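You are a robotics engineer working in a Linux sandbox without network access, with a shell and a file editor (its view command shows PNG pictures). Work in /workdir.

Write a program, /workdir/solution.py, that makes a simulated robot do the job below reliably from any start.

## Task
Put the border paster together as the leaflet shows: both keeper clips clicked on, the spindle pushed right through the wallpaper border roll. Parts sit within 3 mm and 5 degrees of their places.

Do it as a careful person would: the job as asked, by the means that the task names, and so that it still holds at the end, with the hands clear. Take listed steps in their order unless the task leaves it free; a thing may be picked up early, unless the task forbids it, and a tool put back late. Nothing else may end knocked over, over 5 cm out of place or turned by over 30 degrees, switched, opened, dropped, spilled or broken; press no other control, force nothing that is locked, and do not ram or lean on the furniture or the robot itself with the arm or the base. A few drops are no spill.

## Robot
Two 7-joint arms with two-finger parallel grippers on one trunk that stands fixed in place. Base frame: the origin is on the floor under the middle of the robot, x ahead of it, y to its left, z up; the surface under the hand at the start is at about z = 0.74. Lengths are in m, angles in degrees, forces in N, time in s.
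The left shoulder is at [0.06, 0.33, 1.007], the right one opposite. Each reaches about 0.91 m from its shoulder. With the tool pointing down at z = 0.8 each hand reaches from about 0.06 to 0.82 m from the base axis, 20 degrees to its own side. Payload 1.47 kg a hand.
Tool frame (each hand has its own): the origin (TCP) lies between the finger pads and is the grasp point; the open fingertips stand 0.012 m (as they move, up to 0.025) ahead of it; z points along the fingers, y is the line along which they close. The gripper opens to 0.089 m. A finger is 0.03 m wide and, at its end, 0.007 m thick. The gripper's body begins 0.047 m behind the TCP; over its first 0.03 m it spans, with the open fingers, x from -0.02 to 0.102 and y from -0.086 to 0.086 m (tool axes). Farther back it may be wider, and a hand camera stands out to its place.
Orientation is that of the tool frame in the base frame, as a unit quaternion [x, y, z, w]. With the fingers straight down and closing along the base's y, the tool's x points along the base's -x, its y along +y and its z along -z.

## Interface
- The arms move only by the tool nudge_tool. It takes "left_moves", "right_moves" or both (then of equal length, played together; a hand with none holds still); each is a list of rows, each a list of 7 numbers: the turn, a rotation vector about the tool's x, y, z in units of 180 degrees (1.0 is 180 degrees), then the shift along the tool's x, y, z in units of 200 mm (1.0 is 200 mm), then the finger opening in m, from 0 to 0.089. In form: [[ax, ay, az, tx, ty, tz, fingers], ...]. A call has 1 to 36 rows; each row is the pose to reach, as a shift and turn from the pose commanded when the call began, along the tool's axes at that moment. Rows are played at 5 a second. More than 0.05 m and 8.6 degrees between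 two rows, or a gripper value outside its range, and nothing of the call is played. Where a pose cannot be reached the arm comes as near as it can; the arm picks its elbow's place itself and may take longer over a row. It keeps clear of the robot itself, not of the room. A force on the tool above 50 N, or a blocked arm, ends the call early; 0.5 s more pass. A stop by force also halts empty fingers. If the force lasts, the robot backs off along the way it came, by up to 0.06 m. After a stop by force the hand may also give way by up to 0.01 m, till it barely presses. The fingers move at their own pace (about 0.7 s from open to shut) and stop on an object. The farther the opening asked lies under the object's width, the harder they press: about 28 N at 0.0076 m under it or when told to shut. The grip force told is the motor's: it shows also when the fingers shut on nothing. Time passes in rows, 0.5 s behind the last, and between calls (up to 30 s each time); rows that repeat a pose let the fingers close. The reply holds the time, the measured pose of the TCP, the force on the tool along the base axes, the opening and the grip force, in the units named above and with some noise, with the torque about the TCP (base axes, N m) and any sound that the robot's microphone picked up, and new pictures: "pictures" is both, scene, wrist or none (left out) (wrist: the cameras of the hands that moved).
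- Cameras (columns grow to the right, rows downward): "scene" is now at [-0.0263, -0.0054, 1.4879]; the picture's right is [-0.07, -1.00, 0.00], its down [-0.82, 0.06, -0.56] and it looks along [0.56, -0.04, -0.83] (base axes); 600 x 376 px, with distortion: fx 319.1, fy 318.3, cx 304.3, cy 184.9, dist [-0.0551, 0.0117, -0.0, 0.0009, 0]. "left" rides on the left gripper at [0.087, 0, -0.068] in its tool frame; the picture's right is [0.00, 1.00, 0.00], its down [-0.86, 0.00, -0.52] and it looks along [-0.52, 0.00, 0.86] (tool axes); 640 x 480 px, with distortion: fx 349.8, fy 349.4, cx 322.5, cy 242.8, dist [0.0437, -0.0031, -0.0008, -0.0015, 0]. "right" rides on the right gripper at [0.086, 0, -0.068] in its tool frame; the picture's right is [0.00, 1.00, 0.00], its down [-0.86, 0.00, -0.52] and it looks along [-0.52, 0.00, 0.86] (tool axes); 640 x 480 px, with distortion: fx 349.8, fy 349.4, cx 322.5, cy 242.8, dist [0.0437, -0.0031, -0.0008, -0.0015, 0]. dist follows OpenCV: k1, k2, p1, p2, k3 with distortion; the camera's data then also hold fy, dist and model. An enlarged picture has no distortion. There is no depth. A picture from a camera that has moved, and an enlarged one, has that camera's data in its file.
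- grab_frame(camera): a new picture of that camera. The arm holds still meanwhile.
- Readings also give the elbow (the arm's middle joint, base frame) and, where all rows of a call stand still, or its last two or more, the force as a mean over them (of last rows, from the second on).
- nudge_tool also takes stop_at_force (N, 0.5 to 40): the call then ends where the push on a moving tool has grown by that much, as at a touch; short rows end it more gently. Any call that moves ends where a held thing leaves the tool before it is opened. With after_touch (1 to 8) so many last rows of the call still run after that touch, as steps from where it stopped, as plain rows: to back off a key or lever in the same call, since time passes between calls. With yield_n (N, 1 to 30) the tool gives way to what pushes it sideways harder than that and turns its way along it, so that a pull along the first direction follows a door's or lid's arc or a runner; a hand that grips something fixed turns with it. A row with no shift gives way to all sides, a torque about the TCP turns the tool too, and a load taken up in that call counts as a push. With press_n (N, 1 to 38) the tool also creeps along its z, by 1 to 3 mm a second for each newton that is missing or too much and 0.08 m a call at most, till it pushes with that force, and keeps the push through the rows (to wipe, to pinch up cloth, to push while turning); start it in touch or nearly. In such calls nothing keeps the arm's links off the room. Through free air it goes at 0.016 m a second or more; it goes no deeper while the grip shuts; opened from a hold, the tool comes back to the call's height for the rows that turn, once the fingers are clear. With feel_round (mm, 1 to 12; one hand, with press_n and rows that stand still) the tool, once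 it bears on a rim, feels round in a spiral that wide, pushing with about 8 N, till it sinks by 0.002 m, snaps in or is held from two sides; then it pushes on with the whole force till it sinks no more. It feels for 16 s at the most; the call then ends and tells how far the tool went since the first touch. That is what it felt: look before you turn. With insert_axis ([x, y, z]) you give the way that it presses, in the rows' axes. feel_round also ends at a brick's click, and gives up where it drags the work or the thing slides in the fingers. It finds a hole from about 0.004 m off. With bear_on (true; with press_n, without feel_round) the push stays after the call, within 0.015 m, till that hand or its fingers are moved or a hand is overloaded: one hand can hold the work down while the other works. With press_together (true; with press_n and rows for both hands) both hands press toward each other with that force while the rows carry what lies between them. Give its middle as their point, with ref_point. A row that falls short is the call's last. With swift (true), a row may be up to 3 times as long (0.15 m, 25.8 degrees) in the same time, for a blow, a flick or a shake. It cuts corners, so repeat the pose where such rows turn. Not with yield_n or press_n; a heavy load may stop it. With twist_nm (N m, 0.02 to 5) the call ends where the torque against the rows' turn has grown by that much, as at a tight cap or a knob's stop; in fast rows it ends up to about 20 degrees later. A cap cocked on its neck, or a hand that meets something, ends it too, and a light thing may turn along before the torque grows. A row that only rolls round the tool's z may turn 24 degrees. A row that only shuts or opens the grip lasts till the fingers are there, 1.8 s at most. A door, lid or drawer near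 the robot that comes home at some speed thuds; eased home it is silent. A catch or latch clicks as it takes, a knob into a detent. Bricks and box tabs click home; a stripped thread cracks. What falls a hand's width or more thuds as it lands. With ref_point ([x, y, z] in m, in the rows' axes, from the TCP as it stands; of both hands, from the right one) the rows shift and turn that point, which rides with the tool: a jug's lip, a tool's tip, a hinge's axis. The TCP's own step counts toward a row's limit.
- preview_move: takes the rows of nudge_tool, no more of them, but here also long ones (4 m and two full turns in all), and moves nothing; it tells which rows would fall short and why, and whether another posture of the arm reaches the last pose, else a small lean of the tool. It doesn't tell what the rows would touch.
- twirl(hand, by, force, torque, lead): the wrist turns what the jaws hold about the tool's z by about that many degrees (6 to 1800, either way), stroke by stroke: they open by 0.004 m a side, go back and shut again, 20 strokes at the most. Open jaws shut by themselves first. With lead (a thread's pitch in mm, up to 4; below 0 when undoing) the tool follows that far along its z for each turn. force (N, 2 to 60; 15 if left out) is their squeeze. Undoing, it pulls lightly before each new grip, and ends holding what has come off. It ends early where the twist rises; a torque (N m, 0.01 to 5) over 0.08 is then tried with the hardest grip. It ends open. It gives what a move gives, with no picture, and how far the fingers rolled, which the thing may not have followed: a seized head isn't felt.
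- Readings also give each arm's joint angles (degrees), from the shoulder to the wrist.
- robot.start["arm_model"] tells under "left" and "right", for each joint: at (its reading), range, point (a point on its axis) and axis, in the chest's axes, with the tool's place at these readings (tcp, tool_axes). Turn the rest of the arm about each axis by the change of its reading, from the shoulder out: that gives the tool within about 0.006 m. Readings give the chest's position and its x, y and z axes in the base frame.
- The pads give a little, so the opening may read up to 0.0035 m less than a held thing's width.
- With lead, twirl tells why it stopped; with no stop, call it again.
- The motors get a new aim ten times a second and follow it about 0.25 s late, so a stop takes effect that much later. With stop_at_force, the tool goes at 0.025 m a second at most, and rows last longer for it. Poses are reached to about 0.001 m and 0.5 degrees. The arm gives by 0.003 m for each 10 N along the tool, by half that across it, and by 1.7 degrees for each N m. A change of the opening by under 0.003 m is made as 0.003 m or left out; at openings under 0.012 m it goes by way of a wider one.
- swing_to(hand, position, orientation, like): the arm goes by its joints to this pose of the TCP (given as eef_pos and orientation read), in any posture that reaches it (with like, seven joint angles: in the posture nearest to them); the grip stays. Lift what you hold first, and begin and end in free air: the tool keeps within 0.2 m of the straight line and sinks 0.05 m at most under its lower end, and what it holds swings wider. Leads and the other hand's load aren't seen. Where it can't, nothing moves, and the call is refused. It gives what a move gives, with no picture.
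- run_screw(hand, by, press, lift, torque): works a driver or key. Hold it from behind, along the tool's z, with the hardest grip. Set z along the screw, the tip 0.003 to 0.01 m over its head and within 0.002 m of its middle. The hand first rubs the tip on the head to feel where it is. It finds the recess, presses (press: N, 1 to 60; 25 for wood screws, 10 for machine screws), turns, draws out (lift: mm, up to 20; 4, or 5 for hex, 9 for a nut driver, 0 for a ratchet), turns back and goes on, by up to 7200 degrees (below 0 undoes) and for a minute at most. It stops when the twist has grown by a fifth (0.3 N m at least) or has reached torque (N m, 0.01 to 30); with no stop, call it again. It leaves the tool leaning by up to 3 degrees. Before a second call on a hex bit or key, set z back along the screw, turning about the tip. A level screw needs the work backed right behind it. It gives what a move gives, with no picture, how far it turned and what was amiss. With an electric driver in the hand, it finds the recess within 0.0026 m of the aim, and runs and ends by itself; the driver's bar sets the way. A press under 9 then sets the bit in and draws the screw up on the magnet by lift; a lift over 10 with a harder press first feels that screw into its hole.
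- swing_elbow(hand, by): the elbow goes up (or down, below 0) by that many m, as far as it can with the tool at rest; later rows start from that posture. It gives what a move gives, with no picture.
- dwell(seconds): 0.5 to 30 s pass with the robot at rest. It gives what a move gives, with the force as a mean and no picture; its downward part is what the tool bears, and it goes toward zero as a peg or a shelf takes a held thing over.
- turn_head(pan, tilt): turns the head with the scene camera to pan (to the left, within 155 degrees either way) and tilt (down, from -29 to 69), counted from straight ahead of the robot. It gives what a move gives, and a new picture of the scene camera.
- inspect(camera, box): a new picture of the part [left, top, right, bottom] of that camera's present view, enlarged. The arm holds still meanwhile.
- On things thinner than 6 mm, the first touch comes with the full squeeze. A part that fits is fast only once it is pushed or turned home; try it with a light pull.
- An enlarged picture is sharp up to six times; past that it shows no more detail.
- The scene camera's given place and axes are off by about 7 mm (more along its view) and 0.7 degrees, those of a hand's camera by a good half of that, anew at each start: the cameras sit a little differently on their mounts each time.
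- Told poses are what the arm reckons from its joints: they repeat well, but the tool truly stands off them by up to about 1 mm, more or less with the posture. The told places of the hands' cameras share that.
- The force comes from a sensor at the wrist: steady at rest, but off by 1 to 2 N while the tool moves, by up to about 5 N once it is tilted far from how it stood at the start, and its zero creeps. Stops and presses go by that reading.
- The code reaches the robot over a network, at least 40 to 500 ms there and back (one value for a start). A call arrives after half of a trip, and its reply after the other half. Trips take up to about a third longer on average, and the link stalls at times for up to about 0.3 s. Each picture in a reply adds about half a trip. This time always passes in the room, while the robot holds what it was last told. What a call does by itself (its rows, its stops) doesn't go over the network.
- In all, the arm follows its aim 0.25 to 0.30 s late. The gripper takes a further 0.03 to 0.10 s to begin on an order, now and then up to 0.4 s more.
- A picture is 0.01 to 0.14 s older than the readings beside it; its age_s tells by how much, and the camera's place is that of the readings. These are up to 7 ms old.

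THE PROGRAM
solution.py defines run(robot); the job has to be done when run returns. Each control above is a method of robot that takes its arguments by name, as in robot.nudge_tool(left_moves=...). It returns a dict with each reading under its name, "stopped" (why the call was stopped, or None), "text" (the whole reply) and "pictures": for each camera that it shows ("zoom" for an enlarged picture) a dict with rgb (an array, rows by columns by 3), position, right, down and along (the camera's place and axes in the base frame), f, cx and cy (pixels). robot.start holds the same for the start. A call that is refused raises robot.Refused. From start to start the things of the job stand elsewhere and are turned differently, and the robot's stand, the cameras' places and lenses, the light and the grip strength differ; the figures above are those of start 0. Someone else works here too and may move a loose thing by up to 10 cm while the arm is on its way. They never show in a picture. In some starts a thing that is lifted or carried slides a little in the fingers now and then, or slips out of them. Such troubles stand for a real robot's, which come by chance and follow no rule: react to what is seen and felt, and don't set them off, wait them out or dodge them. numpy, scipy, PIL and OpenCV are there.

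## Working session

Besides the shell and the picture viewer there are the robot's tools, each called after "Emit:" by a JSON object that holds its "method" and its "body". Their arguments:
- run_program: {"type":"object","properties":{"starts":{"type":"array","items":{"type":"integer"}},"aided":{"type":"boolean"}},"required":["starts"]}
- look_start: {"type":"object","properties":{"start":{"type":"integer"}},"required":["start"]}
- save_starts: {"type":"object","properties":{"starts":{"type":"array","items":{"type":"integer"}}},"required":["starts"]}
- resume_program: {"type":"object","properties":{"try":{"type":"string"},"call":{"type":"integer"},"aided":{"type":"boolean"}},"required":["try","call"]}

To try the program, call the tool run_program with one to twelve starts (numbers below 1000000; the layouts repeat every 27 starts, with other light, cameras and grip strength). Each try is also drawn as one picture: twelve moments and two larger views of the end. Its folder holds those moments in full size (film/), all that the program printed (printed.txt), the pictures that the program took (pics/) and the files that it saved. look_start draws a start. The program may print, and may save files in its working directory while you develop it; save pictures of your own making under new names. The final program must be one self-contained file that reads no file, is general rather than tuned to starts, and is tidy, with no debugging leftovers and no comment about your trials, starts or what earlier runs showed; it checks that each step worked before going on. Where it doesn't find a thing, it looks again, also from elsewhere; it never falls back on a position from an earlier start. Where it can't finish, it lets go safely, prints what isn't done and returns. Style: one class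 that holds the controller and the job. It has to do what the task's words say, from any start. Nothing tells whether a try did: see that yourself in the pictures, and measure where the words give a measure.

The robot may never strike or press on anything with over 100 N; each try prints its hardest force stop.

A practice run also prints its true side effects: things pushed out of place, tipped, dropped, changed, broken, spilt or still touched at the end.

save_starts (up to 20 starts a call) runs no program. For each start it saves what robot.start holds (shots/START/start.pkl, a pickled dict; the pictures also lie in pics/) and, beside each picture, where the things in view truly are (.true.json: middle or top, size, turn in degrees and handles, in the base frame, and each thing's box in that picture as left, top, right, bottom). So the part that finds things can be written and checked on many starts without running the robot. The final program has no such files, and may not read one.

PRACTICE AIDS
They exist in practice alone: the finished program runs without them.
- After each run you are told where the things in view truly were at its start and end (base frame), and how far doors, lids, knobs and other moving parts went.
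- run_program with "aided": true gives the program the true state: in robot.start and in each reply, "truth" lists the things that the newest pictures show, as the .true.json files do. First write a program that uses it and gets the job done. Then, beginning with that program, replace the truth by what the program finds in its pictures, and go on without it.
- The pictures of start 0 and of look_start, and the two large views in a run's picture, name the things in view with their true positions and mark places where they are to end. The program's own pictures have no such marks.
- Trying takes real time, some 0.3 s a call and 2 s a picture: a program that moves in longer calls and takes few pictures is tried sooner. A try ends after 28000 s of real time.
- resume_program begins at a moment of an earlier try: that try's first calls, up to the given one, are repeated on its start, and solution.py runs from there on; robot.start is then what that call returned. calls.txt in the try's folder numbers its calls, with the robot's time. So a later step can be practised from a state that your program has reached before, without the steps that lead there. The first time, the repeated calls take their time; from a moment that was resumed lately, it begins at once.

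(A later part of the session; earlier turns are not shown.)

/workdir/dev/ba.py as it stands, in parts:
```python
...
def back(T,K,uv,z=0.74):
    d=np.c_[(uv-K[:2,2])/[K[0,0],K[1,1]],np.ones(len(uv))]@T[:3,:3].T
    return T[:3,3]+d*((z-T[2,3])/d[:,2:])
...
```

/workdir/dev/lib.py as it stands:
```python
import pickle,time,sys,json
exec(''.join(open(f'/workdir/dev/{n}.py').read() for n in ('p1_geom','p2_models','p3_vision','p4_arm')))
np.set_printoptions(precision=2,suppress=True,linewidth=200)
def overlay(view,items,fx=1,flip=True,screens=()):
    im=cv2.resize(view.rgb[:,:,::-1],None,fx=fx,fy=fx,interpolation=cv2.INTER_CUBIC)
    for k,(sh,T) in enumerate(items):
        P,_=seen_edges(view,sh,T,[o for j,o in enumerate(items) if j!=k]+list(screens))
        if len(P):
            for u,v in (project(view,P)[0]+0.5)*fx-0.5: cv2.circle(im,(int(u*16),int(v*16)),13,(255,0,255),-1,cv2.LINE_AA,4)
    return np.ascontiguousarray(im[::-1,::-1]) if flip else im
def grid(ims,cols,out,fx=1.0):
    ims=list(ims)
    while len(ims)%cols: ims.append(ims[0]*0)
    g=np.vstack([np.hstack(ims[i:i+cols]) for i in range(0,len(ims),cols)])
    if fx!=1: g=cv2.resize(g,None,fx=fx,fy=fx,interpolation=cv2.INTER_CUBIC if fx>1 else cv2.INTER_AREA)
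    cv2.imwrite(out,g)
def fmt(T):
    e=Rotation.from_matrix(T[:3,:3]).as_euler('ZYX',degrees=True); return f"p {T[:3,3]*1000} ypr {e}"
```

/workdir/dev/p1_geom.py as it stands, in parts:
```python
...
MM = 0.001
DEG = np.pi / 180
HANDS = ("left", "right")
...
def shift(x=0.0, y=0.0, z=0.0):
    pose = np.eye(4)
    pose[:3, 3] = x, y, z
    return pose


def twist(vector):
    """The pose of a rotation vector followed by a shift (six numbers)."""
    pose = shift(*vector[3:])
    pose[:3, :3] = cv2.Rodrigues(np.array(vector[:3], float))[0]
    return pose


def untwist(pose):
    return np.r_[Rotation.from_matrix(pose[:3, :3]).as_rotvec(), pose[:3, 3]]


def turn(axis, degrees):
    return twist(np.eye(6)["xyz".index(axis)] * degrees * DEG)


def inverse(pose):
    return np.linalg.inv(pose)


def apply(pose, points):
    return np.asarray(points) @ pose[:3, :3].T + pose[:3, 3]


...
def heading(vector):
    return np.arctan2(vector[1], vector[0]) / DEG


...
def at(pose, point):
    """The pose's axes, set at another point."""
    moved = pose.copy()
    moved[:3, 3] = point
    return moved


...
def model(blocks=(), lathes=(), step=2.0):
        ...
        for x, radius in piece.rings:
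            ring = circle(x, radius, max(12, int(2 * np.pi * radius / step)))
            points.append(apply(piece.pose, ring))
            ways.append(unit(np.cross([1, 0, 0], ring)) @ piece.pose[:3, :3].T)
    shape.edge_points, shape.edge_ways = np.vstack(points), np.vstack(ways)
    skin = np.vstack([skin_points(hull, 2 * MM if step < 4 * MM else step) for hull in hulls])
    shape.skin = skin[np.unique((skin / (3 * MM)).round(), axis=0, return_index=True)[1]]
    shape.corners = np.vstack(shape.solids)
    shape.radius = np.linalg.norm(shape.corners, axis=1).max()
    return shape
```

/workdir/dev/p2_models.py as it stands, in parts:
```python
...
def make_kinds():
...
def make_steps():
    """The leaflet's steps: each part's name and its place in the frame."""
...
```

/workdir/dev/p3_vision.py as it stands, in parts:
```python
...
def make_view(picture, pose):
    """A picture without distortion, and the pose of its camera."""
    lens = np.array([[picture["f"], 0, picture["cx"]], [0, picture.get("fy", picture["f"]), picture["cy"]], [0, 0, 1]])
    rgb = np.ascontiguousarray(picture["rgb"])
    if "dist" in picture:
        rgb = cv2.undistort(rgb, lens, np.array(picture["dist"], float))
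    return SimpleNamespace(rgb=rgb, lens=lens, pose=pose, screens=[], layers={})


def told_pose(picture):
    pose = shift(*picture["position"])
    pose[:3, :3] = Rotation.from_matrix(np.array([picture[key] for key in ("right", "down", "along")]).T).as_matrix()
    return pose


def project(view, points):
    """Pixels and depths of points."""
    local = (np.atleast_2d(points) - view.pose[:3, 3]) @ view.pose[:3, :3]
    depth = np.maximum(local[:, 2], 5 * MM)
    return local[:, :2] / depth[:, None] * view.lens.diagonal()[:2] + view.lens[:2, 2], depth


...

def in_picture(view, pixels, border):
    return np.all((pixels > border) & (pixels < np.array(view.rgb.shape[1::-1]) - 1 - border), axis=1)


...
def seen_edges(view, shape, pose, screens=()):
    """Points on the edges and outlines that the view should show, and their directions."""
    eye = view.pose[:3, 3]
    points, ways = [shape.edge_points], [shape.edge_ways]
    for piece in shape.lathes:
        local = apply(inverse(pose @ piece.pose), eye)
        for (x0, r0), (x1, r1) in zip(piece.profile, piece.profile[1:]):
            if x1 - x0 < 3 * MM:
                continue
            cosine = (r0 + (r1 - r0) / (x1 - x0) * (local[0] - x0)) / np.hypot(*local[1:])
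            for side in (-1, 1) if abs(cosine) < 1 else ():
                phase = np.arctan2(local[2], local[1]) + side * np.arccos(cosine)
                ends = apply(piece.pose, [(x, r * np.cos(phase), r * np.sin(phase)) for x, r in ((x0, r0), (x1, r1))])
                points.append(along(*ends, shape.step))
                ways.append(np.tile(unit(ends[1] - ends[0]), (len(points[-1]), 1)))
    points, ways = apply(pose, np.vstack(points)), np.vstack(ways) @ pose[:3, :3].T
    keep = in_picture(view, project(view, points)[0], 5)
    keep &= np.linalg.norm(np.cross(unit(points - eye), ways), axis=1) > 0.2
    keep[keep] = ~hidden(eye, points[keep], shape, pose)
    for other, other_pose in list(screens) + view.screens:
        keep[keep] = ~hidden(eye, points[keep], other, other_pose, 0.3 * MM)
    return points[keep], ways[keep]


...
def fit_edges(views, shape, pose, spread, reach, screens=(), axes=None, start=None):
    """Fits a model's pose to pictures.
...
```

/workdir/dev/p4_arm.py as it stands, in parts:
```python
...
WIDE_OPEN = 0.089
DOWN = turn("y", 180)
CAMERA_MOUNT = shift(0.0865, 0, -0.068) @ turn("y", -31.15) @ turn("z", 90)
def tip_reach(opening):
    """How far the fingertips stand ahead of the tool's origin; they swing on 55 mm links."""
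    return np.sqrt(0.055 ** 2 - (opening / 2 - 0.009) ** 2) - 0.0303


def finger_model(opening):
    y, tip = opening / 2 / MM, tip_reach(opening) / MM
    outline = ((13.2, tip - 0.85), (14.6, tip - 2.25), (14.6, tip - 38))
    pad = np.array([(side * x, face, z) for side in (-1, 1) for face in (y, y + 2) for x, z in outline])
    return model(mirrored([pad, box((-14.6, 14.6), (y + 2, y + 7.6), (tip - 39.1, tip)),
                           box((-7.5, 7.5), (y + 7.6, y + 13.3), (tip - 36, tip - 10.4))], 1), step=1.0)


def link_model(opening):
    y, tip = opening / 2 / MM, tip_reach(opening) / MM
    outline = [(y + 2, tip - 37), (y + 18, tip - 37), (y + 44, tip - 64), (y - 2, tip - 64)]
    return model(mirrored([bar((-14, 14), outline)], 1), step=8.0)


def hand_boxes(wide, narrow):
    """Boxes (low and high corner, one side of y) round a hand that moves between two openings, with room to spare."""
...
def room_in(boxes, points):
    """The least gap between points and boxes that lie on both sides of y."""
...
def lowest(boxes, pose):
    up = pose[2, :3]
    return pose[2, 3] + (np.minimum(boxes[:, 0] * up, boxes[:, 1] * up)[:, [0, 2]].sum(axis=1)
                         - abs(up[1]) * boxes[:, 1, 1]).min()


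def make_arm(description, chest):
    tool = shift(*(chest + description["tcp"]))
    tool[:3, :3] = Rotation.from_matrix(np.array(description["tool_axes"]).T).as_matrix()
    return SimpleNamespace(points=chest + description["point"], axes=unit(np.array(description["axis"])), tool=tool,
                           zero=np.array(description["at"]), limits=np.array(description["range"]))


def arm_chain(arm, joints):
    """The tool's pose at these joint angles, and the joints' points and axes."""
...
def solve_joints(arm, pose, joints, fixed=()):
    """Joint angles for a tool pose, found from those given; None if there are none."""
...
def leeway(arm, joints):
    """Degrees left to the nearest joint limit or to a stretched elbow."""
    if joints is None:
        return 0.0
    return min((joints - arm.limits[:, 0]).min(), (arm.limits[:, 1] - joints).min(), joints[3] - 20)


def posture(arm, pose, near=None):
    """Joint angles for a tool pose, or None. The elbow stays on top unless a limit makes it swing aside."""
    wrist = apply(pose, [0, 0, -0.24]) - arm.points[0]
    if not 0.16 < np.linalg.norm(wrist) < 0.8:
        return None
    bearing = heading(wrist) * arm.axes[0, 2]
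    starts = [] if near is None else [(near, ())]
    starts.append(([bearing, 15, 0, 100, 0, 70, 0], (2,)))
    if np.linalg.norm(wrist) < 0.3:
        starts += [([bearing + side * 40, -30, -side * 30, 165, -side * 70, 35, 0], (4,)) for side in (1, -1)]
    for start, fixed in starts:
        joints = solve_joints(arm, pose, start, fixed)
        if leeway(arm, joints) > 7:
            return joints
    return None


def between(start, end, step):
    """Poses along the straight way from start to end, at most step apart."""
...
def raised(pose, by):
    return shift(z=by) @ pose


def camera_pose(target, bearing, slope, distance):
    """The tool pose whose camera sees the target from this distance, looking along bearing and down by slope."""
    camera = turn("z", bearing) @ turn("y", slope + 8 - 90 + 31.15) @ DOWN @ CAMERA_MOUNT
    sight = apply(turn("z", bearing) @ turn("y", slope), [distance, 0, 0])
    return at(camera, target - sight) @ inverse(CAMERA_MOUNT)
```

```bash
cd /workdir; python3 - <<'E'
s=open('dev/p4_arm.py').read()
s=s.replace('''[bearing + side * 40, -30, -side * 30, 165, -side * 70, 35, 0], (4,))''','''[bearing - side * 50, 15, side * 60, 150, side * 145, -28, 0], (4,))''')
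s=s.replace('''The elbow stays on top unless a limit makes it swing aside.''','''The elbow stays on top; near the shoulder the wrist folds under.''')
s=s.replace("if np.linalg.norm(wrist) < 0.3:","if np.linalg.norm(wrist) < 0.27:")
open('dev/p4_arm.py','w').write(s)
E
cat > dev/p6_job.py <<'E'


# ---------------------------------------------------------------- the job

class PasterJob:
    """Drives the robot through the leaflet's steps. A setback is raised as a RuntimeError."""

    def __init__(self, robot):
        self.robot = robot
        self.state = robot.start
        self.kinds = make_kinds()
        chest = np.array(self.state["chest position"])
        self.arms = {hand: make_arm(self.state["arm_model"][hand], chest) for hand in HANDS}
        self.aims = {hand: self.tool(hand) for hand in HANDS}
        self.openings = dict.fromkeys(HANDS, WIDE_OPEN)
        self.mounts = dict.fromkeys(HANDS, CAMERA_MOUNT)
        self.table = 0.74
        self.things = {}
        self.held = None
        self.active = None
        self.worktop = None
        self.barred = []

    # ------------------------------------------------------------ readings

    def tool(self, hand):
        pose = shift(*self.state[hand + "_eef_pos"])
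        pose[:3, :3] = Rotation.from_quat(self.state[hand + "_orientation"]).as_matrix()
        return pose

    def joints(self, hand):
        return np.array(self.state[hand + "_joint angles"])

    def opening(self, hand):
        return self.state[hand + "_opening"]

    @property
    def frame(self):
        return self.things["frame"]

    # ------------------------------------------------------------ moving

    def play(self, hand, poses, **options):
        """Plays tool poses as rows. Returns whether they ran to the end."""
        for first in range(0, len(poses), 36):
            batch, start = poses[first:first + 36], self.aims[hand]
            rows = [[*(untwist(inverse(start) @ pose) / ([np.pi] * 3 + [0.2] * 3)), self.openings[hand]] for pose in batch]
            self.state = self.robot.nudge_tool(**{hand + "_moves": np.array(rows).tolist()}, **options)
            self.aims[hand] = batch[-1]
            if self.state["stopped"]:
                # The commanded pose stays on the rows' line, as far along as the tool got.
                line = [start] + [pose for a, b in zip([start] + batch, batch) for pose in between(a, b, 0.3 * MM)]
                self.aims[hand] = min(line, key=lambda pose: gap_between(pose, self.tool(hand)))
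            self.check_held()
            if self.state["stopped"]:
                return False
        return True

    def glide(self, hand, pose, step=0.03):
        """A straight move through free air."""
        self.play(hand, between(self.aims[hand], pose, step))
        if gap_between(self.tool(hand), pose) > 4 * MM:
            self.aims[hand] = self.tool(hand)
            raise RuntimeError("the arm did not get to its pose")

    def feel_to(self, hand, *poses, step=4 * MM, force=6):
        """Moves through the poses until something pushes back. Returns how far the tool is short of the last."""
        starts = (self.aims[hand],) + poses
        self.play(hand, [pose for a, b in zip(starts, poses) for pose in between(a, b, step)], stop_at_force=force)
        return np.linalg.norm((self.tool(hand) - poses[-1])[:3, 3])

    def set_opening(self, hand, opening):
        self.openings[hand] = float(np.clip(opening, 0, WIDE_OPEN))
        self.play(hand, [self.aims[hand]] * 2)

    def check_held(self):
        if self.held and self.opening(self.held.hand) < self.held.pinch.width - 5 * MM:
            name = self.held.name
            self.things[name].pose = self.tool(self.held.hand) @ self.held.grip
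            self.things[name].lost = True
            self.held = None
            raise RuntimeError(f"the {name} slipped out of the fingers")

    def cloud(self, but=()):
        """Points on all that stands about."""
        but = list(but) + ([self.held.name] if self.held else [])
        points = [apply(thing.pose, thing.kind.shape.skin) for name, thing in self.things.items() if name not in but]
        return np.vstack(points + [np.zeros((0, 3))])

    def room(self, tool, boxes, cloud):
        """The least gap between a hand's boxes and the table or the cloud."""
        points = apply(inverse(tool), cloud)
        near = (np.abs(points[:, 0]) < 0.14) & (np.abs(points[:, 1]) < 0.13) & (points[:, 2] < 0.06)
        return min(lowest(boxes, tool) - self.table, room_in(boxes, points[near]))

    def path_room(self, hand, tools, cloud):
        """The least gap round the hand and its load along these tool poses."""
        boxes = hand_boxes(self.opening(hand), self.opening(hand))
        rooms = [self.room(tool, boxes, cloud) for tool in tools]
        if self.held and self.held.hand == hand:
            bounds = self.things[self.held.name].kind.shape.bounds
            rooms += [min(room_in(bounds, apply(inverse(tool @ self.held.grip), cloud)),
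                          lowest(bounds, tool @ self.held.grip) - self.table) for tool in tools]
        return min(rooms)

    def swing_is_clear(self, hand, start, end, cloud):
        shares = np.linspace(0, 1, 3 + int(np.abs(end - start).max() / 5))
        tools = [arm_chain(self.arms[hand], start + (end - start) * share)[0] for share in shares]
        heights = [tool[2, 3] for tool in tools]
        return min(heights) > min(heights[0], heights[-1]) - 0.04 and self.path_room(hand, tools, cloud) > 12 * MM

    def swing(self, hand, pose, joints):
        try:
            self.state = self.robot.swing_to(hand=hand, position=pose[:3, 3].tolist(), like=joints.tolist(),
                                             orientation=Rotation.from_matrix(pose[:3, :3]).as_quat().tolist())
        except self.robot.Refused:
            return False
        arrived = gap_between(self.tool(hand), pose) < 3 * MM
        self.aims[hand] = pose if arrived else self.tool(hand)
        self.check_held()
        return arrived

    def routes(self, hand, goal, joints):
        """Yields ways to the goal, the lowest first, as (pose, joint angles): up, across by swings, and down."""
        arm, start = self.arms[hand], self.aims[hand]
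        for detour in (False, True):
            for height in self.table + np.array([0, 0.1, 0.14, 0.17, 0.2, 0.24, 0.29, 0.35]):
                ends = [raised(pose, max(0, height - pose[2, 3])) for pose in (start, goal)]
                near = [self.joints(hand) if ends[0] is start or height <= start[2, 3] else
                        posture(arm, ends[0], self.joints(hand)), posture(arm, ends[1], joints)]
                if near[0] is None or near[1] is None:
                    continue
                stops = list(zip(ends, near))
                if detour:
                    middle = np.r_[(near[0][0] + near[0][2] + near[1][0] + near[1][2]) / 2, 0, 0, 115, 0, 65,
                                   (near[0][6] + near[1][6]) / 2]
                    pose = arm_chain(arm, middle)[0]
                    pose = raised(pose, max(height, min(start[2, 3], goal[2, 3])) - pose[2, 3])
                    stops.insert(1, (pose, posture(arm, pose, middle)))
                if stops[1][1] is not None:
                    yield stops

    def travel(self, hand, goal, joints=None):
        """Brings a hand to a pose in free air, clear of all that is known."""
        if self.active not in (None, hand):
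            self.park(self.active)
        self.active = hand
        cloud = self.cloud()
        if gap_between(self.aims[hand], goal) < 0.04 and self.path_room(hand, between(self.aims[hand], goal, 0.01), cloud) > 0:
            return self.glide(hand, goal)
        for stops in self.routes(hand, goal, joints):
            if all(self.swing_is_clear(hand, a[1], b[1], cloud) for a, b in zip(stops, stops[1:])):
                if stops[0][0][2, 3] > self.aims[hand][2, 3] + 1 * MM:
                    self.glide(hand, stops[0][0], 0.02)
                if all(self.swing(hand, *stop) for stop in stops[1:]):
                    if stops[-1][0][2, 3] > goal[2, 3] + 1 * MM:
                        self.glide(hand, goal, 0.02)
                    return None
                break
        self.barred.append((hand, goal))
        raise RuntimeError("found no way for the arm")

    def park(self, hand):
        side = np.sign(self.arms[hand].points[0, 1])
        self.active = hand
        self.travel(hand, shift(0.36, side * 0.6, self.table + 0.3) @ turn("z", 180 + side * 42) @ DOWN)
        self.active = None

    # ------------------------------------------------------------ seeing

    def look(self, hand):
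        """A picture from a hand's camera, with the fingers as screens."""
        self.state = self.robot.grab_frame(camera=hand) if False else self.state
        picture = self.robot.grab_frame(camera=hand)["pictures"][hand]
        # The camera's axes are told to more digits than the tool's.
        tool = at(told_pose(picture) @ inverse(CAMERA_MOUNT), self.state[hand + "_eef_pos"])
        view = make_view(picture, tool @ self.mounts[hand])
        view.hand, view.tool = hand, tool
        view.screens = [(finger_model(self.opening(hand)), tool), (link_model(self.opening(hand)), tool)]
        if self.held and self.held.hand == hand:
            self.things[self.held.name].pose = tool @ self.held.grip
        return view

    def look_at(self, hand, target, bearing, slope, distance):
        """A picture of the target from that side, or None if the arm cannot get there."""
        pose = camera_pose(np.array(target), bearing, slope, distance)
        if posture(self.arms[hand], pose) is None or self.path_room(hand, [pose], self.cloud()) < 0.02:
            return None
        try:
            self.travel(hand, pose)
        except RuntimeError:
            return None
        return self.look(hand)

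    def others(self, name):
        return [(thing.kind.shape, thing.pose) for key, thing in self.things.items() if key != name and not thing.lost]

    def move_frame_to(self, pose):
        self.frame.pose = pose
        for thing in self.things.values():
            if thing.place is not None:
                thing.pose = pose @ thing.place

    def remeasure(self, view, name):
        """Fits a loose thing anew. Returns whether the picture shows it where it was."""
        thing = self.things[name]
        fit = settle([view], thing.kind, thing.pose, self.table, self.others(name))
        if not convincing(view, thing.kind, fit, self.others(name)):
            return False
        if thing.view is not None and name != "frame":
            both = settle([view, thing.view], thing.kind, fit.pose, self.table, self.others(name))
            fit = both if both.share > 0.85 * fit.share else fit
        thing.pose, thing.view, thing.lost = fit.pose, view, False
        if name == "frame":
            self.move_frame_to(fit.pose)
        return True

    def observe(self, view, wanted=None):
        """Brings the loose things in a picture up to date, and looks in it for those that are missing."""
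        for kind in self.kinds.values():
            names = [kind.name] if kind.count == 1 else [f"{kind.name} {number + 1}" for number in range(kind.count)]
            for name in names:
                thing = self.things.get(name)
                if thing is None or thing.place is not None or self.held and self.held.name == name:
                    continue
                shown = share_shown(view, kind.shape, thing.pose, self.others(name))
                if shown > 0.3 and not self.remeasure(view, name) and (shown > 0.7 or name == wanted):
                    thing.lost = True
            for name in names:
                if name not in self.things or self.things[name].lost:
                    fit = find(view, kind, self.table, self.others(name), any_side=name == wanted)
                    if fit is None:
                        continue
                    self.things[name] = SimpleNamespace(name=name, kind=kind, pose=fit.pose, view=view, lost=False, place=None)
                    if name == "frame":
                        self.move_frame_to(fit.pose)

    def missing(self):
        return [kind.name for kind in self.kinds.values() if kind.pinches and kind.count >
                sum(thing.kind is kind and not thing.lost for thing in self.things.values())]

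    def survey(self):
        """Looks over the table from above with both hands."""
        for hand in HANDS:
            self.glide(hand, raised(self.aims[hand], max(0, self.table + 0.33 - self.aims[hand][2, 3])))
        for hand, spots in (("left", [(0.5, 0.05), (0.42, 0.33)]), ("right", [(0.45, -0.35), (0.5, -0.1)])):
            for x, y in spots:
                view = self.look_at(hand, (x, y, self.table), 180, 80, 0.45)
                if view is not None:
                    self.observe(view)

    def calibrate(self, hand):
        """Finds how a camera sits on its hand, from views of the frame and of the fingers."""
        shape, sightings = self.frame.kind.shape, []
        for options in ([(-100, 55), (-125, 55), (-140, 45)], [(100, 55), (125, 55), (140, 45)],
                        [(180, 85), (160, 80), (-160, 80)], [(45, 70), (-45, 70), (180, 50)]):
            for bearing, slope in options:
                view = self.look_at(hand, self.frame.pose[:3, 3] + [0, 0, 0.04], bearing, slope, 0.27)
                if view is not None:
                    fit = fit_edges([view], shape, self.frame.pose, [0.7 * DEG] * 3 + [8 * MM] * 3, 8 * MM, self.others("frame"))
                    if fit.share > 0.5:
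                        sightings.append((view, inverse(view.pose) @ fit.pose))
                    break
        if len(sightings) < 2:
            raise RuntimeError("the frame is not where it was seen")
        self.mounts[hand], pose = solve_mount(sightings, self.frame.pose)
        self.table = pose[2, 3]
        self.move_frame_to(pose)

    # ------------------------------------------------------------ planning

    def stance(self, hand, tools, pinch, gaps, cloud):
        """Cost, finger gap and joint angles for working at the first of these tool poses, or None."""
        if any(other == hand and gap_between(pose, at(tools[0], pose[:3, 3])) < 0.01
               and np.linalg.norm((pose - tools[0])[:2, 3]) < 0.02 for other, pose in self.barred):
            return None
        for rank, gap in enumerate(gaps):
            boxes, room = hand_boxes(min(pinch.width + gap, WIDE_OPEN), pinch.width), np.inf
            if lowest(boxes, tools[0]) < self.table:
                return None
            if rank == 0:
                joints = posture(self.arms[hand], tools[0])
                if joints is None or leeway(self.arms[hand], solve_joints(self.arms[hand], tools[-1], joints)) < 7:
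                    return None
            for tool in tools:
                room = min(room, room_in(boxes, nearby(tool, cloud)))
                if room < 0:
                    break
            if room >= 0:
                cost = rank + max(0, 3 - room / MM) / 3 + max(0, 25 - leeway(self.arms[hand], joints)) / 15
                return SimpleNamespace(cost=cost + (abs(joints[4]) > 100), gap=gap, joints=joints, tool=tools[0])
        return None

    def best_stance(self, hand, poses, way, grip, pinch, gaps, cloud):
        """The cheapest stance for a grip among a thing's (cost, pose) choices; way makes the poses it passes."""
        best = None
        for cost, pose in poses:
            if best is None or cost < best.cost:
                found = self.stance(hand, [passed @ inverse(grip) for passed in way(pose)], pinch, gaps, cloud)
                if found and (best is None or found.cost + cost < best.cost):
                    best, found.pose, found.cost = found, pose, found.cost + cost
        return best

    def way_up(self, pose):
        top = max(0.07, self.table + 0.135 - pose[2, 3])
        return [raised(pose, by) for by in (0, 0.02, 0.045, top)]

    def way_out(self, pose):
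        out = [pose @ shift(x=by) for by in np.linspace(0, SPINDLE_RUN, 8)]
        return out + self.way_up(out[-1])[1:]

    def plan(self, thing, goals, way, limit=9.0):
        """The best hand and grip to take a thing to one of the goals, (cost, pose) each; or None."""
        cloud, best = self.cloud([thing.name]), None
        starts = leans(thing.kind, thing.pose)
        pick_cloud = cloud[np.linalg.norm(cloud[:, :2] - thing.pose[:2, 3], axis=1) < 0.3]
        for cost, pinch, grip in grips(thing.kind, starts[0][1]):
            if cost > (best.cost if best else limit):
                break
            for hand in HANDS:
                pick = self.best_stance(hand, starts, self.way_up, grip, pinch, PICK_GAPS, pick_cloud)
                if pick is None or cost + pick.cost > (best.cost if best else limit):
                    continue
                put = self.best_stance(hand, goals, way, grip, pinch, PUT_GAPS, cloud)
                if put is not None:
                    total = cost + pick.cost + put.cost + 0.4 * (hand != self.active)
                    if total < (best.cost if best else limit):
                        best = SimpleNamespace(cost=total, hand=hand, name=thing.name, pinch=pinch, grip=grip, pick=pick, put=put)
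        return best

    def plan_fitting(self, thing, place):
        pose = self.frame.pose @ place
        goals = sorted((choice for twin in thing.kind.twins for choice in leans(thing.kind, pose @ twin)), key=lambda goal: goal[0])
        plan = self.plan(thing, goals, self.way_out if thing.name == "spindle" else self.way_up)
        if plan:
            plan.place = inverse(self.frame.pose) @ plan.put.pose
        return plan

    # ------------------------------------------------------------ handling

    def take(self, name, planner):
        """Picks a thing up by the plan that the planner makes from a close look. Returns that plan."""
        plan = planner(self.things[name])
        for _ in range(4):
            if plan is None:
                raise RuntimeError(f"found no way to take the {name}")
            hand = plan.hand
            self.openings[hand] = min(plan.pinch.width + plan.pick.gap, WIDE_OPEN)
            self.travel(hand, raised(plan.pick.tool, 0.07), plan.pick.joints)
            self.set_opening(hand, plan.pinch.width + plan.pick.gap)
            self.observe(self.look(hand), name)
            if self.things[name].lost:
                raise RuntimeError(f"the {name} is not where it was seen")
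            plan = planner(self.things[name])
            if plan and plan.hand == hand and gap_between(raised(plan.pick.tool, 0.07), self.aims[hand]) < 0.03:
                break
        else:
            raise RuntimeError(f"cannot get a steady look at the {name}")
        self.openings[hand] = min(plan.pinch.width + plan.pick.gap, WIDE_OPEN)
        self.glide(hand, raised(plan.pick.tool, 0.055))
        short = self.feel_to(hand, plan.pick.tool)
        if short > 4 * MM:
            self.glide(hand, raised(plan.pick.tool, 0.07))
            raise RuntimeError(f"something is in the way of the {name}")
        self.set_opening(hand, max(0, plan.pinch.width - 0.012))
        if not -4 * MM < self.opening(hand) - plan.pinch.width < 2 * MM:
            self.set_opening(hand, plan.pinch.width + plan.pick.gap)
            self.glide(hand, raised(plan.pick.tool, 0.07))
            raise RuntimeError(f"the fingers missed the {name}")
        grip = inverse(self.tool(hand)) @ plan.pick.pose
        plan.grip = at(plan.grip, [grip[0, 3], plan.grip[1, 3], grip[2, 3]])
        self.held = plan
        self.glide(hand, raised(self.aims[hand], 0.04), 0.012)
        return plan

    def measure_held(self):
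        """Measures the held part and the frame in one picture."""
        held, thing = self.held, self.things[self.held.name]
        view = self.look(held.hand)
        fit = fit_held(view, thing.kind, held.grip, self.others(held.name))
        thing.pose, held.grip = fit.pose, inverse(view.tool) @ fit.pose
        fit = settle([view], self.frame.kind, self.frame.pose, self.table, self.others("frame"))
        if fit.share > 0.4 and fit.count > 150:
            self.move_frame_to(fit.pose)
        return view

    def held_at(self, place, up=0.0, out=0.0):
        """The tool pose that holds the part at its place in the frame, or off it."""
        return self.frame.pose @ shift(x=out, z=up) @ place @ inverse(self.held.grip)

    def off_place(self, thing, place):
        """How far a part is from its place: millimetres and degrees."""
        error = untwist(inverse(self.frame.pose @ place) @ thing.pose)
        return np.linalg.norm(error[3:]) / MM, np.linalg.norm(error[int(thing.kind.round):3]) / DEG

    def let_go(self, gap):
        held, self.held = self.held, None
        self.set_opening(held.hand, held.pinch.width + gap)
        self.glide(held.hand, raised(self.aims[held.hand], 0.02), 0.01)
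        self.glide(held.hand, raised(self.aims[held.hand], 0.04))

    def lower_in(self, plan):
        """Lowers the held part into its place in the frame."""
        hand, thing, place = plan.hand, self.things[plan.name], plan.place
        lead = thing.kind.lead
        high = max(lead + 0.012, 0.115 - apply(place, thing.kind.shape.corners)[:, 2].min())
        self.travel(hand, self.held_at(place, high), plan.put.joints)
        self.measure_held()
        if high > lead + 0.03:
            self.feel_to(hand, self.held_at(place, high - 0.01), self.held_at(place, lead + 0.012), step=5 * MM)
            self.measure_held()
        for _ in range(4):
            self.feel_to(hand, self.held_at(place, lead + 0.003), self.held_at(place, -0.001), step=3 * MM)
            if thing.kind.name == "clip":
                self.feel_to(hand, self.held_at(place, -0.012), step=1.5 * MM, force=30)
                self.glide(hand, self.held_at(place))
            self.measure_held()
            distance, degrees = self.off_place(thing, place)
            if distance < 2.5 and degrees < 4:
                return
            self.glide(hand, self.held_at(place, lead + 0.012), 0.01)
            self.measure_held()
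        raise RuntimeError(f"the {plan.name} does not go into its place")

    def push_through(self, plan):
        """Pushes the held spindle through both walls and the roll."""
        hand, place = plan.hand, plan.place
        self.travel(hand, self.held_at(place, 0.05, SPINDLE_RUN), plan.put.joints)
        self.measure_held()
        self.feel_to(hand, self.held_at(place, 0, SPINDLE_RUN), step=5 * MM)
        self.measure_held()
        self.feel_to(hand, self.held_at(place, 0, SPINDLE_RUN - 0.005), self.held_at(place, 0, 0.05), step=3 * MM, force=5)
        self.measure_held()
        self.feel_to(hand, self.held_at(place, 0, -0.001), step=3 * MM, force=5)
        self.measure_held()

    def fit_part(self, kind, place):
        loose = [thing for thing in self.things.values() if thing.kind is kind and thing.place is None]
        goal = (self.frame.pose @ place)[:3, 3]
        thing = min(loose, key=lambda thing: np.linalg.norm(thing.pose[:3, 3] - goal))
        plan = self.take(thing.name, lambda thing: self.plan_fitting(thing, place))
        (self.push_through if kind.name == "spindle" else self.lower_in)(plan)
        self.let_go(plan.put.gap)
        thing.place = plan.place
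        self.move_frame_to(self.frame.pose)
        self.check_fitted(self.look(plan.hand), thing)

    def check_fitted(self, view, thing):
        fit = settle([view], self.frame.kind, self.frame.pose, self.table, self.others("frame"))
        if fit.share > 0.4 and fit.count > 150:
            self.move_frame_to(fit.pose)
        fit = fit_edges([view], thing.kind.shape, thing.pose, [3 * DEG] * 3 + [2 * MM] * 3, 3 * MM, self.others(thing.name))
        return fit

    def run(self):
        self.survey()
        for hand in HANDS[::-1]:
            self.calibrate(hand)
        for name, place in make_steps():
            for _ in range(2):
                try:
                    self.fit_part(self.kinds[name], place)
                    break
                except RuntimeError as setback:
                    print(setback)
                    if self.held:
                        return


def run(robot):
    PasterJob(robot).run()
E
cat >> dev/p4_arm.py <<'E'


def gap_between(first, second):
    """The distance between two poses, a degree of turn counting as two millimetres."""
    error = untwist(inverse(first) @ second)
    return np.hypot(np.linalg.norm(error[3:]), np.linalg.norm(error[:3]) / DEG * 2 * MM)


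def nearby(tool, cloud):
    """The cloud's points round the hand, in the tool's axes."""
    points = apply(inverse(tool), cloud)
    return points[(np.abs(points[:, 0]) < 0.14) & (np.abs(points[:, 1]) < 0.13) & (points[:, 2] < 0.06)]


def solve_mount(sightings, frame):
    """The camera's mount and the frame's pose, from views with the frame's pose in each and the fingers."""
    def unpack(values):
        return CAMERA_MOUNT @ twist(values[:6]), shift(*values[6:9]) @ turn("z", values[9] / DEG)

    def misses(values):
        mount, pose = unpack(values)
        errors = [untwist(inverse(view.tool) @ pose @ inverse(mount @ seen)) / ([0.08 * DEG] * 3 + [0.4 * MM] * 3)
                  for view, seen in sightings]
        errors += [untwist(mount @ seen) / ([0.3 * DEG] * 3 + [0.3 * MM] * 3) for seen in fingers]
        return np.concatenate(errors + [values[:6] / ([0.5 * DEG] * 3 + [4 * MM] * 3)])

    fingers = []
    values = np.r_[np.zeros(6), frame[:3, 3], heading(frame[:, 0]) * DEG]
    values = least_squares(misses, values, x_scale=1e-3, loss="soft_l1").x
    for view, _ in sightings:
        camera = unpack(values)[0]
        close = SimpleNamespace(rgb=view.rgb, lens=view.lens, pose=camera, layers=view.layers, screens=[])
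        fit = fit_edges([close], view.screens[0][0], np.eye(4), [0.1 * DEG] * 3 + [1 * MM] * 3, 1.5 * MM)
        if fit.share > 0.45:
            fingers.append(inverse(camera) @ fit.pose)
    return unpack(least_squares(misses, values, x_scale=1e-3, loss="soft_l1").x)


# ---------------------------------------------------------------- grips

PICK_GAPS = (0.024, 0.013, 0.007)
PUT_GAPS = (0.008, 0.005)
SPINDLE_RUN = 0.192


def leans(kind, pose):
    """Poses, each with a cost, that are all the same to a thing: a round one may be taken from aside."""
    if not kind.round:
        return [(0.0, pose)]
    level = pose @ turn("x", -np.arctan2(pose[2, 1], pose[2, 2]) / DEG)
    return [(abs(lean) / 10, level @ turn("x", lean)) for lean in (0, 12, -12, 25, -25)]


def grips(kind, pose):
    """Ways to hold a thing that lies so, the best first: cost, pinch, and the thing's pose in the tool's axes."""
    found = []
    for pinch in kind.pinches:
        if abs(pose[2, pinch.axis]) > 0.4:
            continue
        closing, steepest = np.eye(3)[pinch.axis], np.argmax(np.abs(pose[2, :3]))
        inward = -np.sign(pose[2, steepest]) * np.eye(3)[steepest]
        across = np.cross(closing, inward)
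        slides = kind.slide * np.array([0, 0.5, -0.5, 1, -1]) if kind.slide else [0]
        shallower = [less for less in (0, 2 * MM, 4 * MM) if not kind.round or pinch.depth - less > 2.4 * MM]
        for side, tilt, less, slide in itertools.product((1, -1), (0, 15, -15, 30, -30, 45, -45, 60), shallower, slides):
            axes = np.eye(4)
            axes[:3, :3] = np.column_stack([side * across, side * closing, inward])
            corner = 15 * MM * np.sin(tilt * DEG)
            tips = pinch.point + inward * (pinch.depth - less - abs(corner)) + across * (side * corner + slide)
            grip = inverse(at(axes @ turn("y", tilt), tips) @ shift(z=-tip_reach(pinch.width)))
            if room_in(hand_boxes(pinch.width, pinch.width)[3:], apply(grip, kind.shape.skin)) > 0:
                lever = abs(pinch.point @ across + slide) / MM
                found.append((abs(tilt) / 13 + less / MM / 3 + min(lever / 15, 2.5), pinch, grip))
    return sorted(found, key=lambda choice: choice[0])
E
python3 - <<'E'
s=open('/workdir/dev/p1_geom.py').read()
s=s.replace('''    shape.radius = np.linalg''','''    shape.bounds = np.array([[shape.corners.min(axis=0), shape.corners.max(axis=0)]])
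    shape.radius = np.linalg''')
open('/workdir/dev/p1_geom.py','w').write(s)
s=open('/workdir/dev/p6_job.py').read()
s=s.replace('''        self.state = self.robot.grab_frame(camera=hand) if False else self.state
''','')
s=s.replace('''        points = apply(inverse(tool), cloud)
        near = (np.abs(points[:, 0]) < 0.14) & (np.abs(points[:, 1]) < 0.13) & (points[:, 2] < 0.06)
        return min(lowest(boxes, tool) - self.table, room_in(boxes, points[near]))''','''        return min(lowest(boxes, tool) - self.table, room_in(boxes, nearby(tool, cloud)))''')
open('/workdir/dev/p6_job.py','w').write(s)
E
```

```text
(no output)
```

```bash
cd /workdir; cat > dev/truth.py <<'E'
TRUE_NAMES={'paster frame':'frame','paste trough':'trough','white bearing block':'white block','blue bearing block':'blue block','ribbed paste roller':'paste roller','press roller':'press roller','guide rod':'rod','roll spindle':'spindle','wiper bar':'wiper','wallpaper border roll':'roll','keeper clip':'clip','roller rest':'rest','leaflet':'leaflet'}
def true_poses(things):
    out=[]
    for t in things:
        n=TRUE_NAMES.get(t['name'])
        if n is None or 'yaw' not in t: continue
        T=shift(*t['centre'])@turn('z',t['yaw'])
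        if n in('frame','rest','leaflet'): T[2,3]=0.74
        if n=='leaflet': T=T@shift(y=-0.0955)
        out.append((n,T,t))
    return out
E
cat > dev/t11.py <<'E'
exec(open('dev/lib.py').read()); exec(open('dev/truth.py').read())
K=make_kinds()
V=pickle.load(open('tmp/v67.pkl','rb'))
def tab(rgb):
    L=np.log(rgb[::4,::4].reshape(-1,3)+6.); r=L[:,0]-L[:,1]; b=L[:,2]-L[:,1]
    ok=(r>0.2)&(r<0.7)&(b<-0.1)&(b>-0.6); return np.median(np.c_[L[:,1],r,b][ok],0),ok.mean()
print('survey',[np.r_[tab(v['rgb'])].round(2).tolist() for v in V if 'dist' in v][::4])
ims=[]
for s in range(20):
    d=pickle.load(open(f'shots/{s}/start.pkl','rb'))
    print(s,*[np.r_[tab(d['pictures'][c]['rgb'])] for c in('scene','left','right')])
    if s in(1,2,5,9,12,17):
        c='left' if s%2 else 'right'
        p=d['pictures'][c]; v=make_view(p,told_pose(p))
        it=[(K[n].shape,T) for n,T,_ in true_poses(json.load(open(f'shots/{s}/pics/000_scene.true.json'))['things'])]
        ims.append(overlay(v,it,1,False))
grid(ims,3,'tmp/a.png')
E
python3 dev/t11.py
```

```text
survey [[4.49, 0.24, -0.31, 0.27], [4.6, 0.26, -0.34, 0.3], [4.61, 0.26, -0.28, 0.32], [4.64, 0.29, -0.34, 0.47], [4.62, 0.27, -0.36, 0.43], [4.44, 0.26, -0.35, 0.25], [4.52, 0.29, -0.34, 0.55], [3.97, 0.28, -0.39, 0.05], [3.99, 0.28, -0.39, 0.05], [3.93, 0.28, -0.39, 0.06]]
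0 [ 4.28  0.26 -0.3   0.32] [ 4.57  0.28 -0.32  0.51] [ 4.72  0.26 -0.34  0.5 ]
1 [ 4.19  0.3  -0.31  0.39] [ 4.26  0.3  -0.31  0.47] [ 3.81  0.38 -0.26  0.  ]
2 [ 4.2   0.33 -0.36  0.32] [ 4.43  0.39 -0.37  0.58] [ 4.5   0.31 -0.31  0.48]
3 [ 4.06  0.27 -0.33  0.26] [ 4.43  0.24 -0.3   0.42] [ 4.51  0.25 -0.28  0.44]
4 [ 3.89  0.28 -0.32  0.29] [ 4.08  0.3  -0.32  0.59] [ 4.56  0.27 -0.29  0.55]
5 [ 4.25  0.28 -0.3   0.28] [ 4.49  0.33 -0.34  0.53] [ 4.39  0.3  -0.3   0.48]
6 [ 3.95  0.28 -0.37  0.31] [ 4.13  0.3  -0.36  0.68] [ 4.57  0.28 -0.33  0.49]
7 [ 4.06  0.27 -0.35  0.33] [ 4.52  0.3  -0.36  0.63] [ 4.69  0.27 -0.35  0.56]
8 [ 4.26  0.29 -0.33  0.32] [ 4.38  0.33 -0.33  0.6 ] [ 4.72  0.33 -0.3   0.62]
9 [ 4.08  0.31 -0.34  0.29] [ 4.22  0.28 -0.31  0.49] [ 4.33  0.27 -0.3   0.52]
10 [ 4.19  0.26 -0.33  0.28] [ 4.25  0.33 -0.35  0.63] [ 4.42  0.28 -0.31  0.53]
11 [ 4.55  0.23 -0.29  0.29] [ 4.69  0.24 -0.28  0.43] [ 4.72  0.27 -0.31  0.51]
12 [ 4.22  0.31 -0.31  0.35] [ 4.44  0.31 -0.33  0.56] [ 4.64  0.3  -0.31  0.52]
13 [ 4.44  0.32 -0.37  0.4 ] [ 4.66  0.3  -0.35  0.56] [ 4.62  0.28 -0.35  0.46]
14 [ 4.38  0.27 -0.3   0.26] [ 4.44  0.3  -0.31  0.53] [ 4.62  0.31 -0.31  0.52]
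15 [ 4.08  0.25 -0.33  0.26] [ 4.34  0.3  -0.36  0.59] [ 4.68  0.28 -0.33  0.57]
16 [ 3.91  0.3  -0.34  0.35] [ 4.32  0.27 -0.33  0.53] [ 4.69  0.3  -0.32  0.56]
17 [ 4.37  0.24 -0.27  0.23] [ 4.56  0.26 -0.31  0.53] [ 4.62  0.24 -0.27  0.49]
18 [ 4.16  0.3  -0.35  0.41] [ 4.51  0.26 -0.31  0.54] [ 4.54  0.27 -0.31  0.61]
19 [ 4.16  0.3  -0.33  0.31] [ 4.47  0.31 -0.32  0.53] [ 4.62  0.29 -0.29  0.53]
```

View /workdir/tmp/a.png

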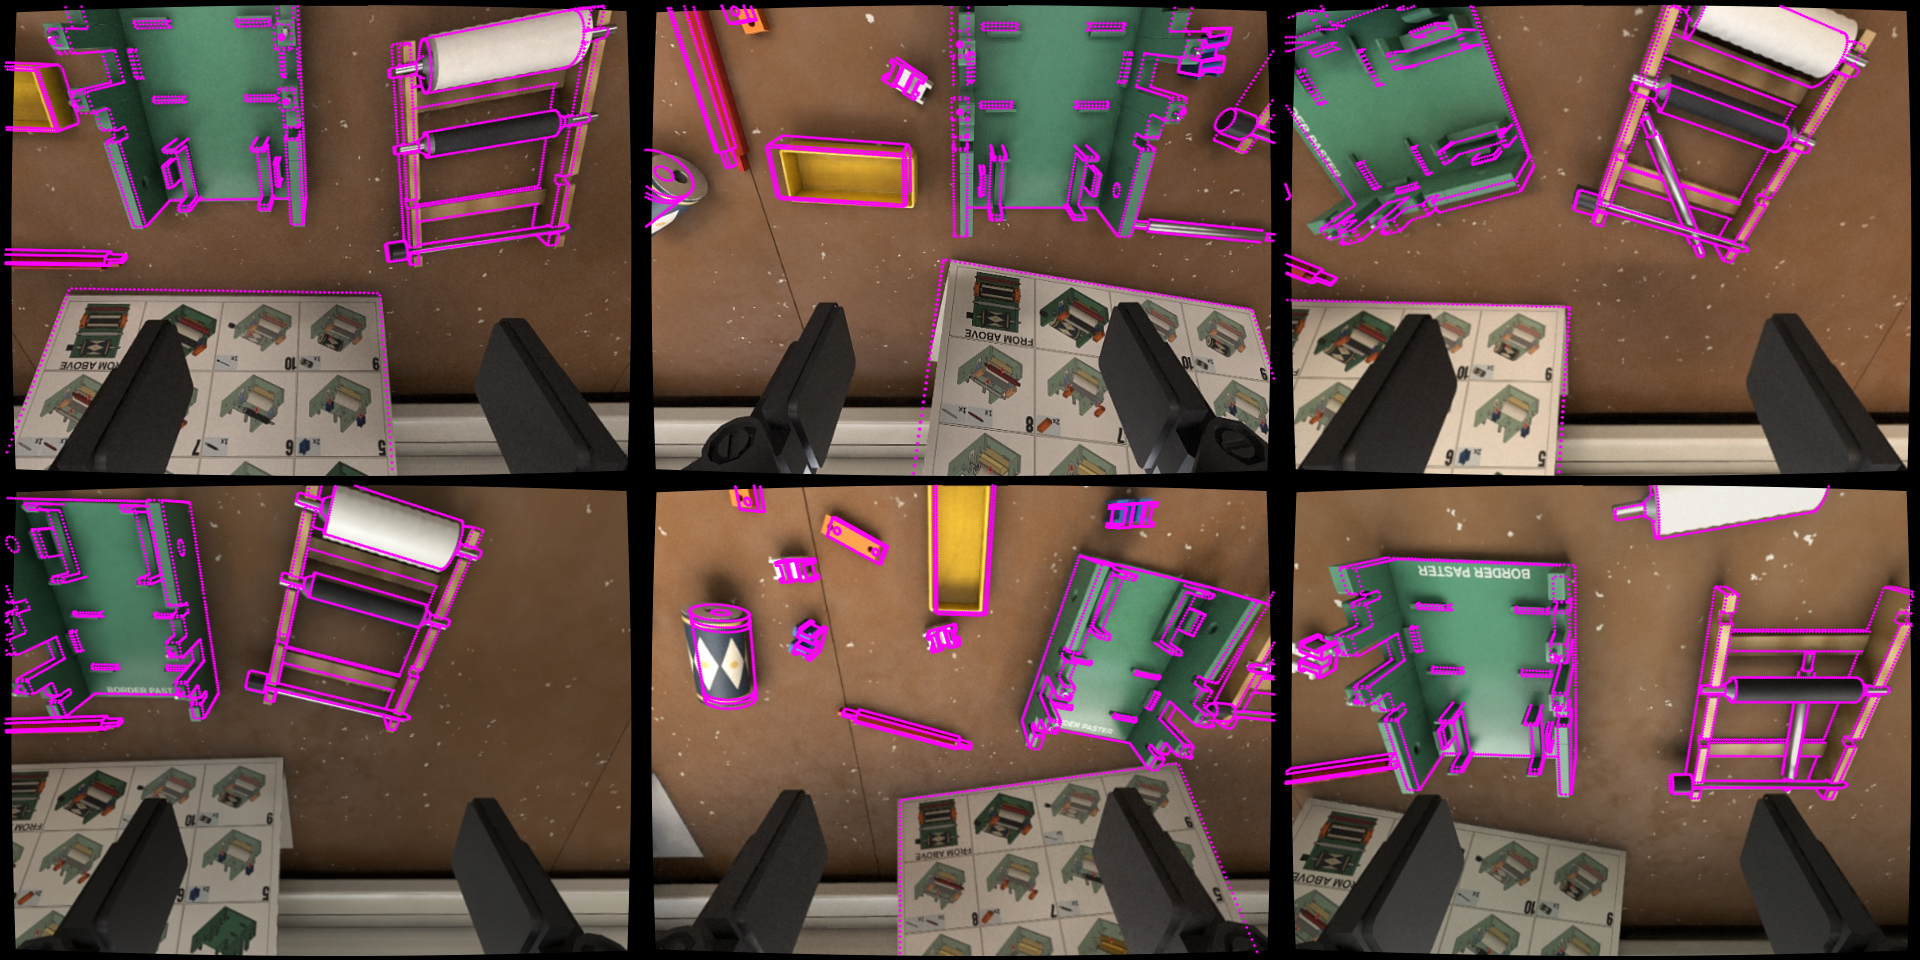

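```bash
cd /workdir; python3 - <<'E'
s=open('dev/p3_vision.py').read()
s=s.replace('''    rgb = np.ascontiguousarray(picture["rgb"])
    if "dist" in picture:
        rgb = cv2.undistort(rgb, lens, np.array(picture["dist"], float))
    return SimpleNamespace(rgb=rgb, lens=lens, pose=pose, screens=[], layers={})''','''    rgb = np.ascontiguousarray(picture["rgb"])
    source = cv2.initUndistortRectifyMap(lens, np.array(picture.get("dist", [0] * 5), float), None, lens,
                                         rgb.shape[1::-1], cv2.CV_32FC2)[0]
    valid = np.all((source > 3) & (source < np.array(rgb.shape[1::-1]) - 4), axis=2)
    rgb = cv2.remap(rgb, source, None, cv2.INTER_CUBIC, borderMode=cv2.BORDER_REPLICATE)
    return SimpleNamespace(rgb=rgb, valid=valid, lens=lens, pose=pose, screens=[], layers={})''')
s=s.replace('''def in_picture(view, pixels, border):
    return np.all((pixels > border) & (pixels < np.array(view.rgb.shape[1::-1]) - 1 - border), axis=1)''','''def in_picture(view, points):
    column, row = np.clip(project(view, points)[0], 0, np.array(view.valid.shape[::-1]) - 1).round().astype(int).T
    return view.valid[row, column]''')
s=s.replace("in_picture(view, project(view, points)[0], 5)","in_picture(view, points)")
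open('dev/p3_vision.py','w').write(s)
s=open('dev/p4_arm.py').read()
s=s.replace('''SimpleNamespace(rgb=view.rgb, lens=view.lens, pose=camera, layers=view.layers, screens=[])''','''SimpleNamespace(**{**vars(view), "pose": camera, "screens": []})''')
open('dev/p4_arm.py','w').write(s)
E
cat > dev/t11.py <<'E'
exec(open('dev/lib.py').read()); exec(open('dev/truth.py').read())
K=make_kinds()
def sil(view,shape,pose):
    m=np.zeros(view.valid.shape,np.uint8)
    for so in shape.solids:
        px,d=project(view,apply(pose,so))
        if d.min()>0.006: cv2.fillConvexPoly(m,cv2.convexHull(np.clip(px*8,-3e4,3e4).astype(np.int32)),1,8,3)
    return m
D={}
for s in range(20):
    d=pickle.load(open(f'shots/{s}/start.pkl','rb'))
    for c in HANDS:
        p=d['pictures'][c]; v=make_view(p,told_pose(p)); tool=v.pose@inverse(CAMERA_MOUNT)
        v.screens=[(finger_model(0.0889),tool),(link_model(0.0889),tool)]
        fing=cv2.dilate(sum(sil(v,*x) for x in v.screens),np.ones((35,35)))>0
        L=np.log(cv2.GaussianBlur(v.rgb,(0,0),0.7)+6.); F=np.dstack([L[...,1],L[...,0]-L[...,1],L[...,2]-L[...,1]])
        ok=(F[...,1]>0.2)&(F[...,1]<0.7)&(F[...,2]<-0.1)&(F[...,2]>-0.6)
        if ok.mean()<0.1: continue
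        F=F-np.median(F[ok],0)
        it=true_poses(json.load(open(f'shots/{s}/pics/000_scene.true.json'))['things']); S=[]
        for n,T,_ in it:
            f=fit_edges([v],K[n].shape,T,[0.3*DEG,0.3*DEG,2*DEG,6*MM,6*MM,3*MM],8*MM); S.append((n,sil(v,K[n].shape,f.pose),f.share))
        tot=sum(x[1].astype(int) for x in S)
        for n,m,sh in S:
            if sh>0.45 or n=='leaflet':
                k=(cv2.erode(m,np.ones((3,3)))>0)&(tot==1)&~fing&v.valid; X=F[k]
                if len(X): D.setdefault(n,[]).append(X[np.random.choice(len(X),400)])
        k=(cv2.dilate(tot.astype(np.uint8),np.ones((5,5)))==0)&~fing&v.valid; k[260:]=0; X=F[k]; D.setdefault('table',[]).append(X[np.random.choice(len(X),3000)])
D={k:np.vstack(v) for k,v in D.items()}; pickle.dump(D,open('tmp/col.pkl','wb'))
ims=[]
for n,X in D.items():
    H=np.histogram2d(X[:,2],X[:,1],250,[[-1.7,1.3],[-1.3,1.7]])[0]; a=(255*(1-np.log1p(H)/np.log1p(H.max()))).astype(np.uint8)[::-1]
    H=np.histogram2d(X[:,0],X[:,1],[150,250],[[-2,1.6],[-1.3,1.7]])[0]; b=(255*(1-np.log1p(H)/np.log1p(H.max()))).astype(np.uint8)[::-1]
    im=cv2.cvtColor(np.vstack([a,b]),cv2.COLOR_GRAY2BGR)
    for x in np.arange(-1,1.6,0.5): cv2.line(im,(int((x+1.3)/3*250),0),(int((x+1.3)/3*250),400),(0,0,255) if x==0 else (255,200,200),1)
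    for y in np.arange(-1.5,1.1,0.5): cv2.line(im,(0,int(250-(y+1.7)/3*250)),(250,int(250-(y+1.7)/3*250)),(0,0,255) if y==0 else (255,200,200),1)
    for y in (-1,0,1): cv2.line(im,(0,int(400-(y+2)/3.6*150)),(250,int(400-(y+2)/3.6*150)),(0,160,0),1)
    cv2.putText(im,n,(3,14),0,0.55,(0,0,0),1); cv2.rectangle(im,(0,0),(249,399),(0,0,0)); ims.append(im)
    print(n,len(X),np.percentile(X,[10,50,90],axis=0).T.round(2).tolist())
grid(ims,7,'tmp/a.png')
E
python3 dev/t11.py
```

```text
frame 12800 [[-0.34, 0.21, 0.64], [-0.79, -0.71, -0.51], [0.01, 0.06, 0.15]]
blue block 16400 [[-0.95, -0.27, 0.35], [-0.79, -0.59, -0.34], [0.56, 0.71, 0.81]]
white block 12000 [[-0.13, 0.53, 0.97], [-0.29, -0.24, -0.13], [0.11, 0.23, 0.31]]
press roller 7200 [[-0.87, -0.29, 0.23], [-0.29, -0.25, -0.17], [0.19, 0.29, 0.33]]
rod 4400 [[-0.42, 0.19, 0.85], [-0.29, -0.22, -0.05], [0.06, 0.24, 0.31]]
spindle 9200 [[-0.96, 0.01, 0.74], [-0.28, -0.2, -0.04], [0.06, 0.24, 0.31]]
rest 9200 [[-0.64, 0.14, 0.69], [-0.12, -0.06, 0.02], [-0.18, -0.06, 0.04]]
leaflet 10000 [[-0.25, 0.4, 0.76], [-0.32, -0.21, -0.17], [0.09, 0.19, 0.22]]
table 117000 [[-0.27, 0.05, 0.23], [-0.03, 0.0, 0.03], [-0.05, -0.0, 0.04]]
trough 9200 [[-0.19, 0.3, 0.69], [-0.12, -0.02, 0.06], [-1.45, -0.81, -0.33]]
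roll 5200 [[-0.45, 0.14, 0.84], [-0.41, -0.27, -0.11], [0.03, 0.27, 0.42]]
clip 12000 [[-0.45, 0.44, 0.56], [0.02, 0.22, 0.44], [-0.74, -0.38, -0.18]]
paste roller 4800 [[0.52, 0.97, 1.25], [-0.3, -0.25, -0.21], [0.21, 0.27, 0.31]]
wiper 8800 [[-1.39, -0.73, -0.13], [0.36, 0.77, 0.95], [-0.07, 0.11, 0.23]]
```

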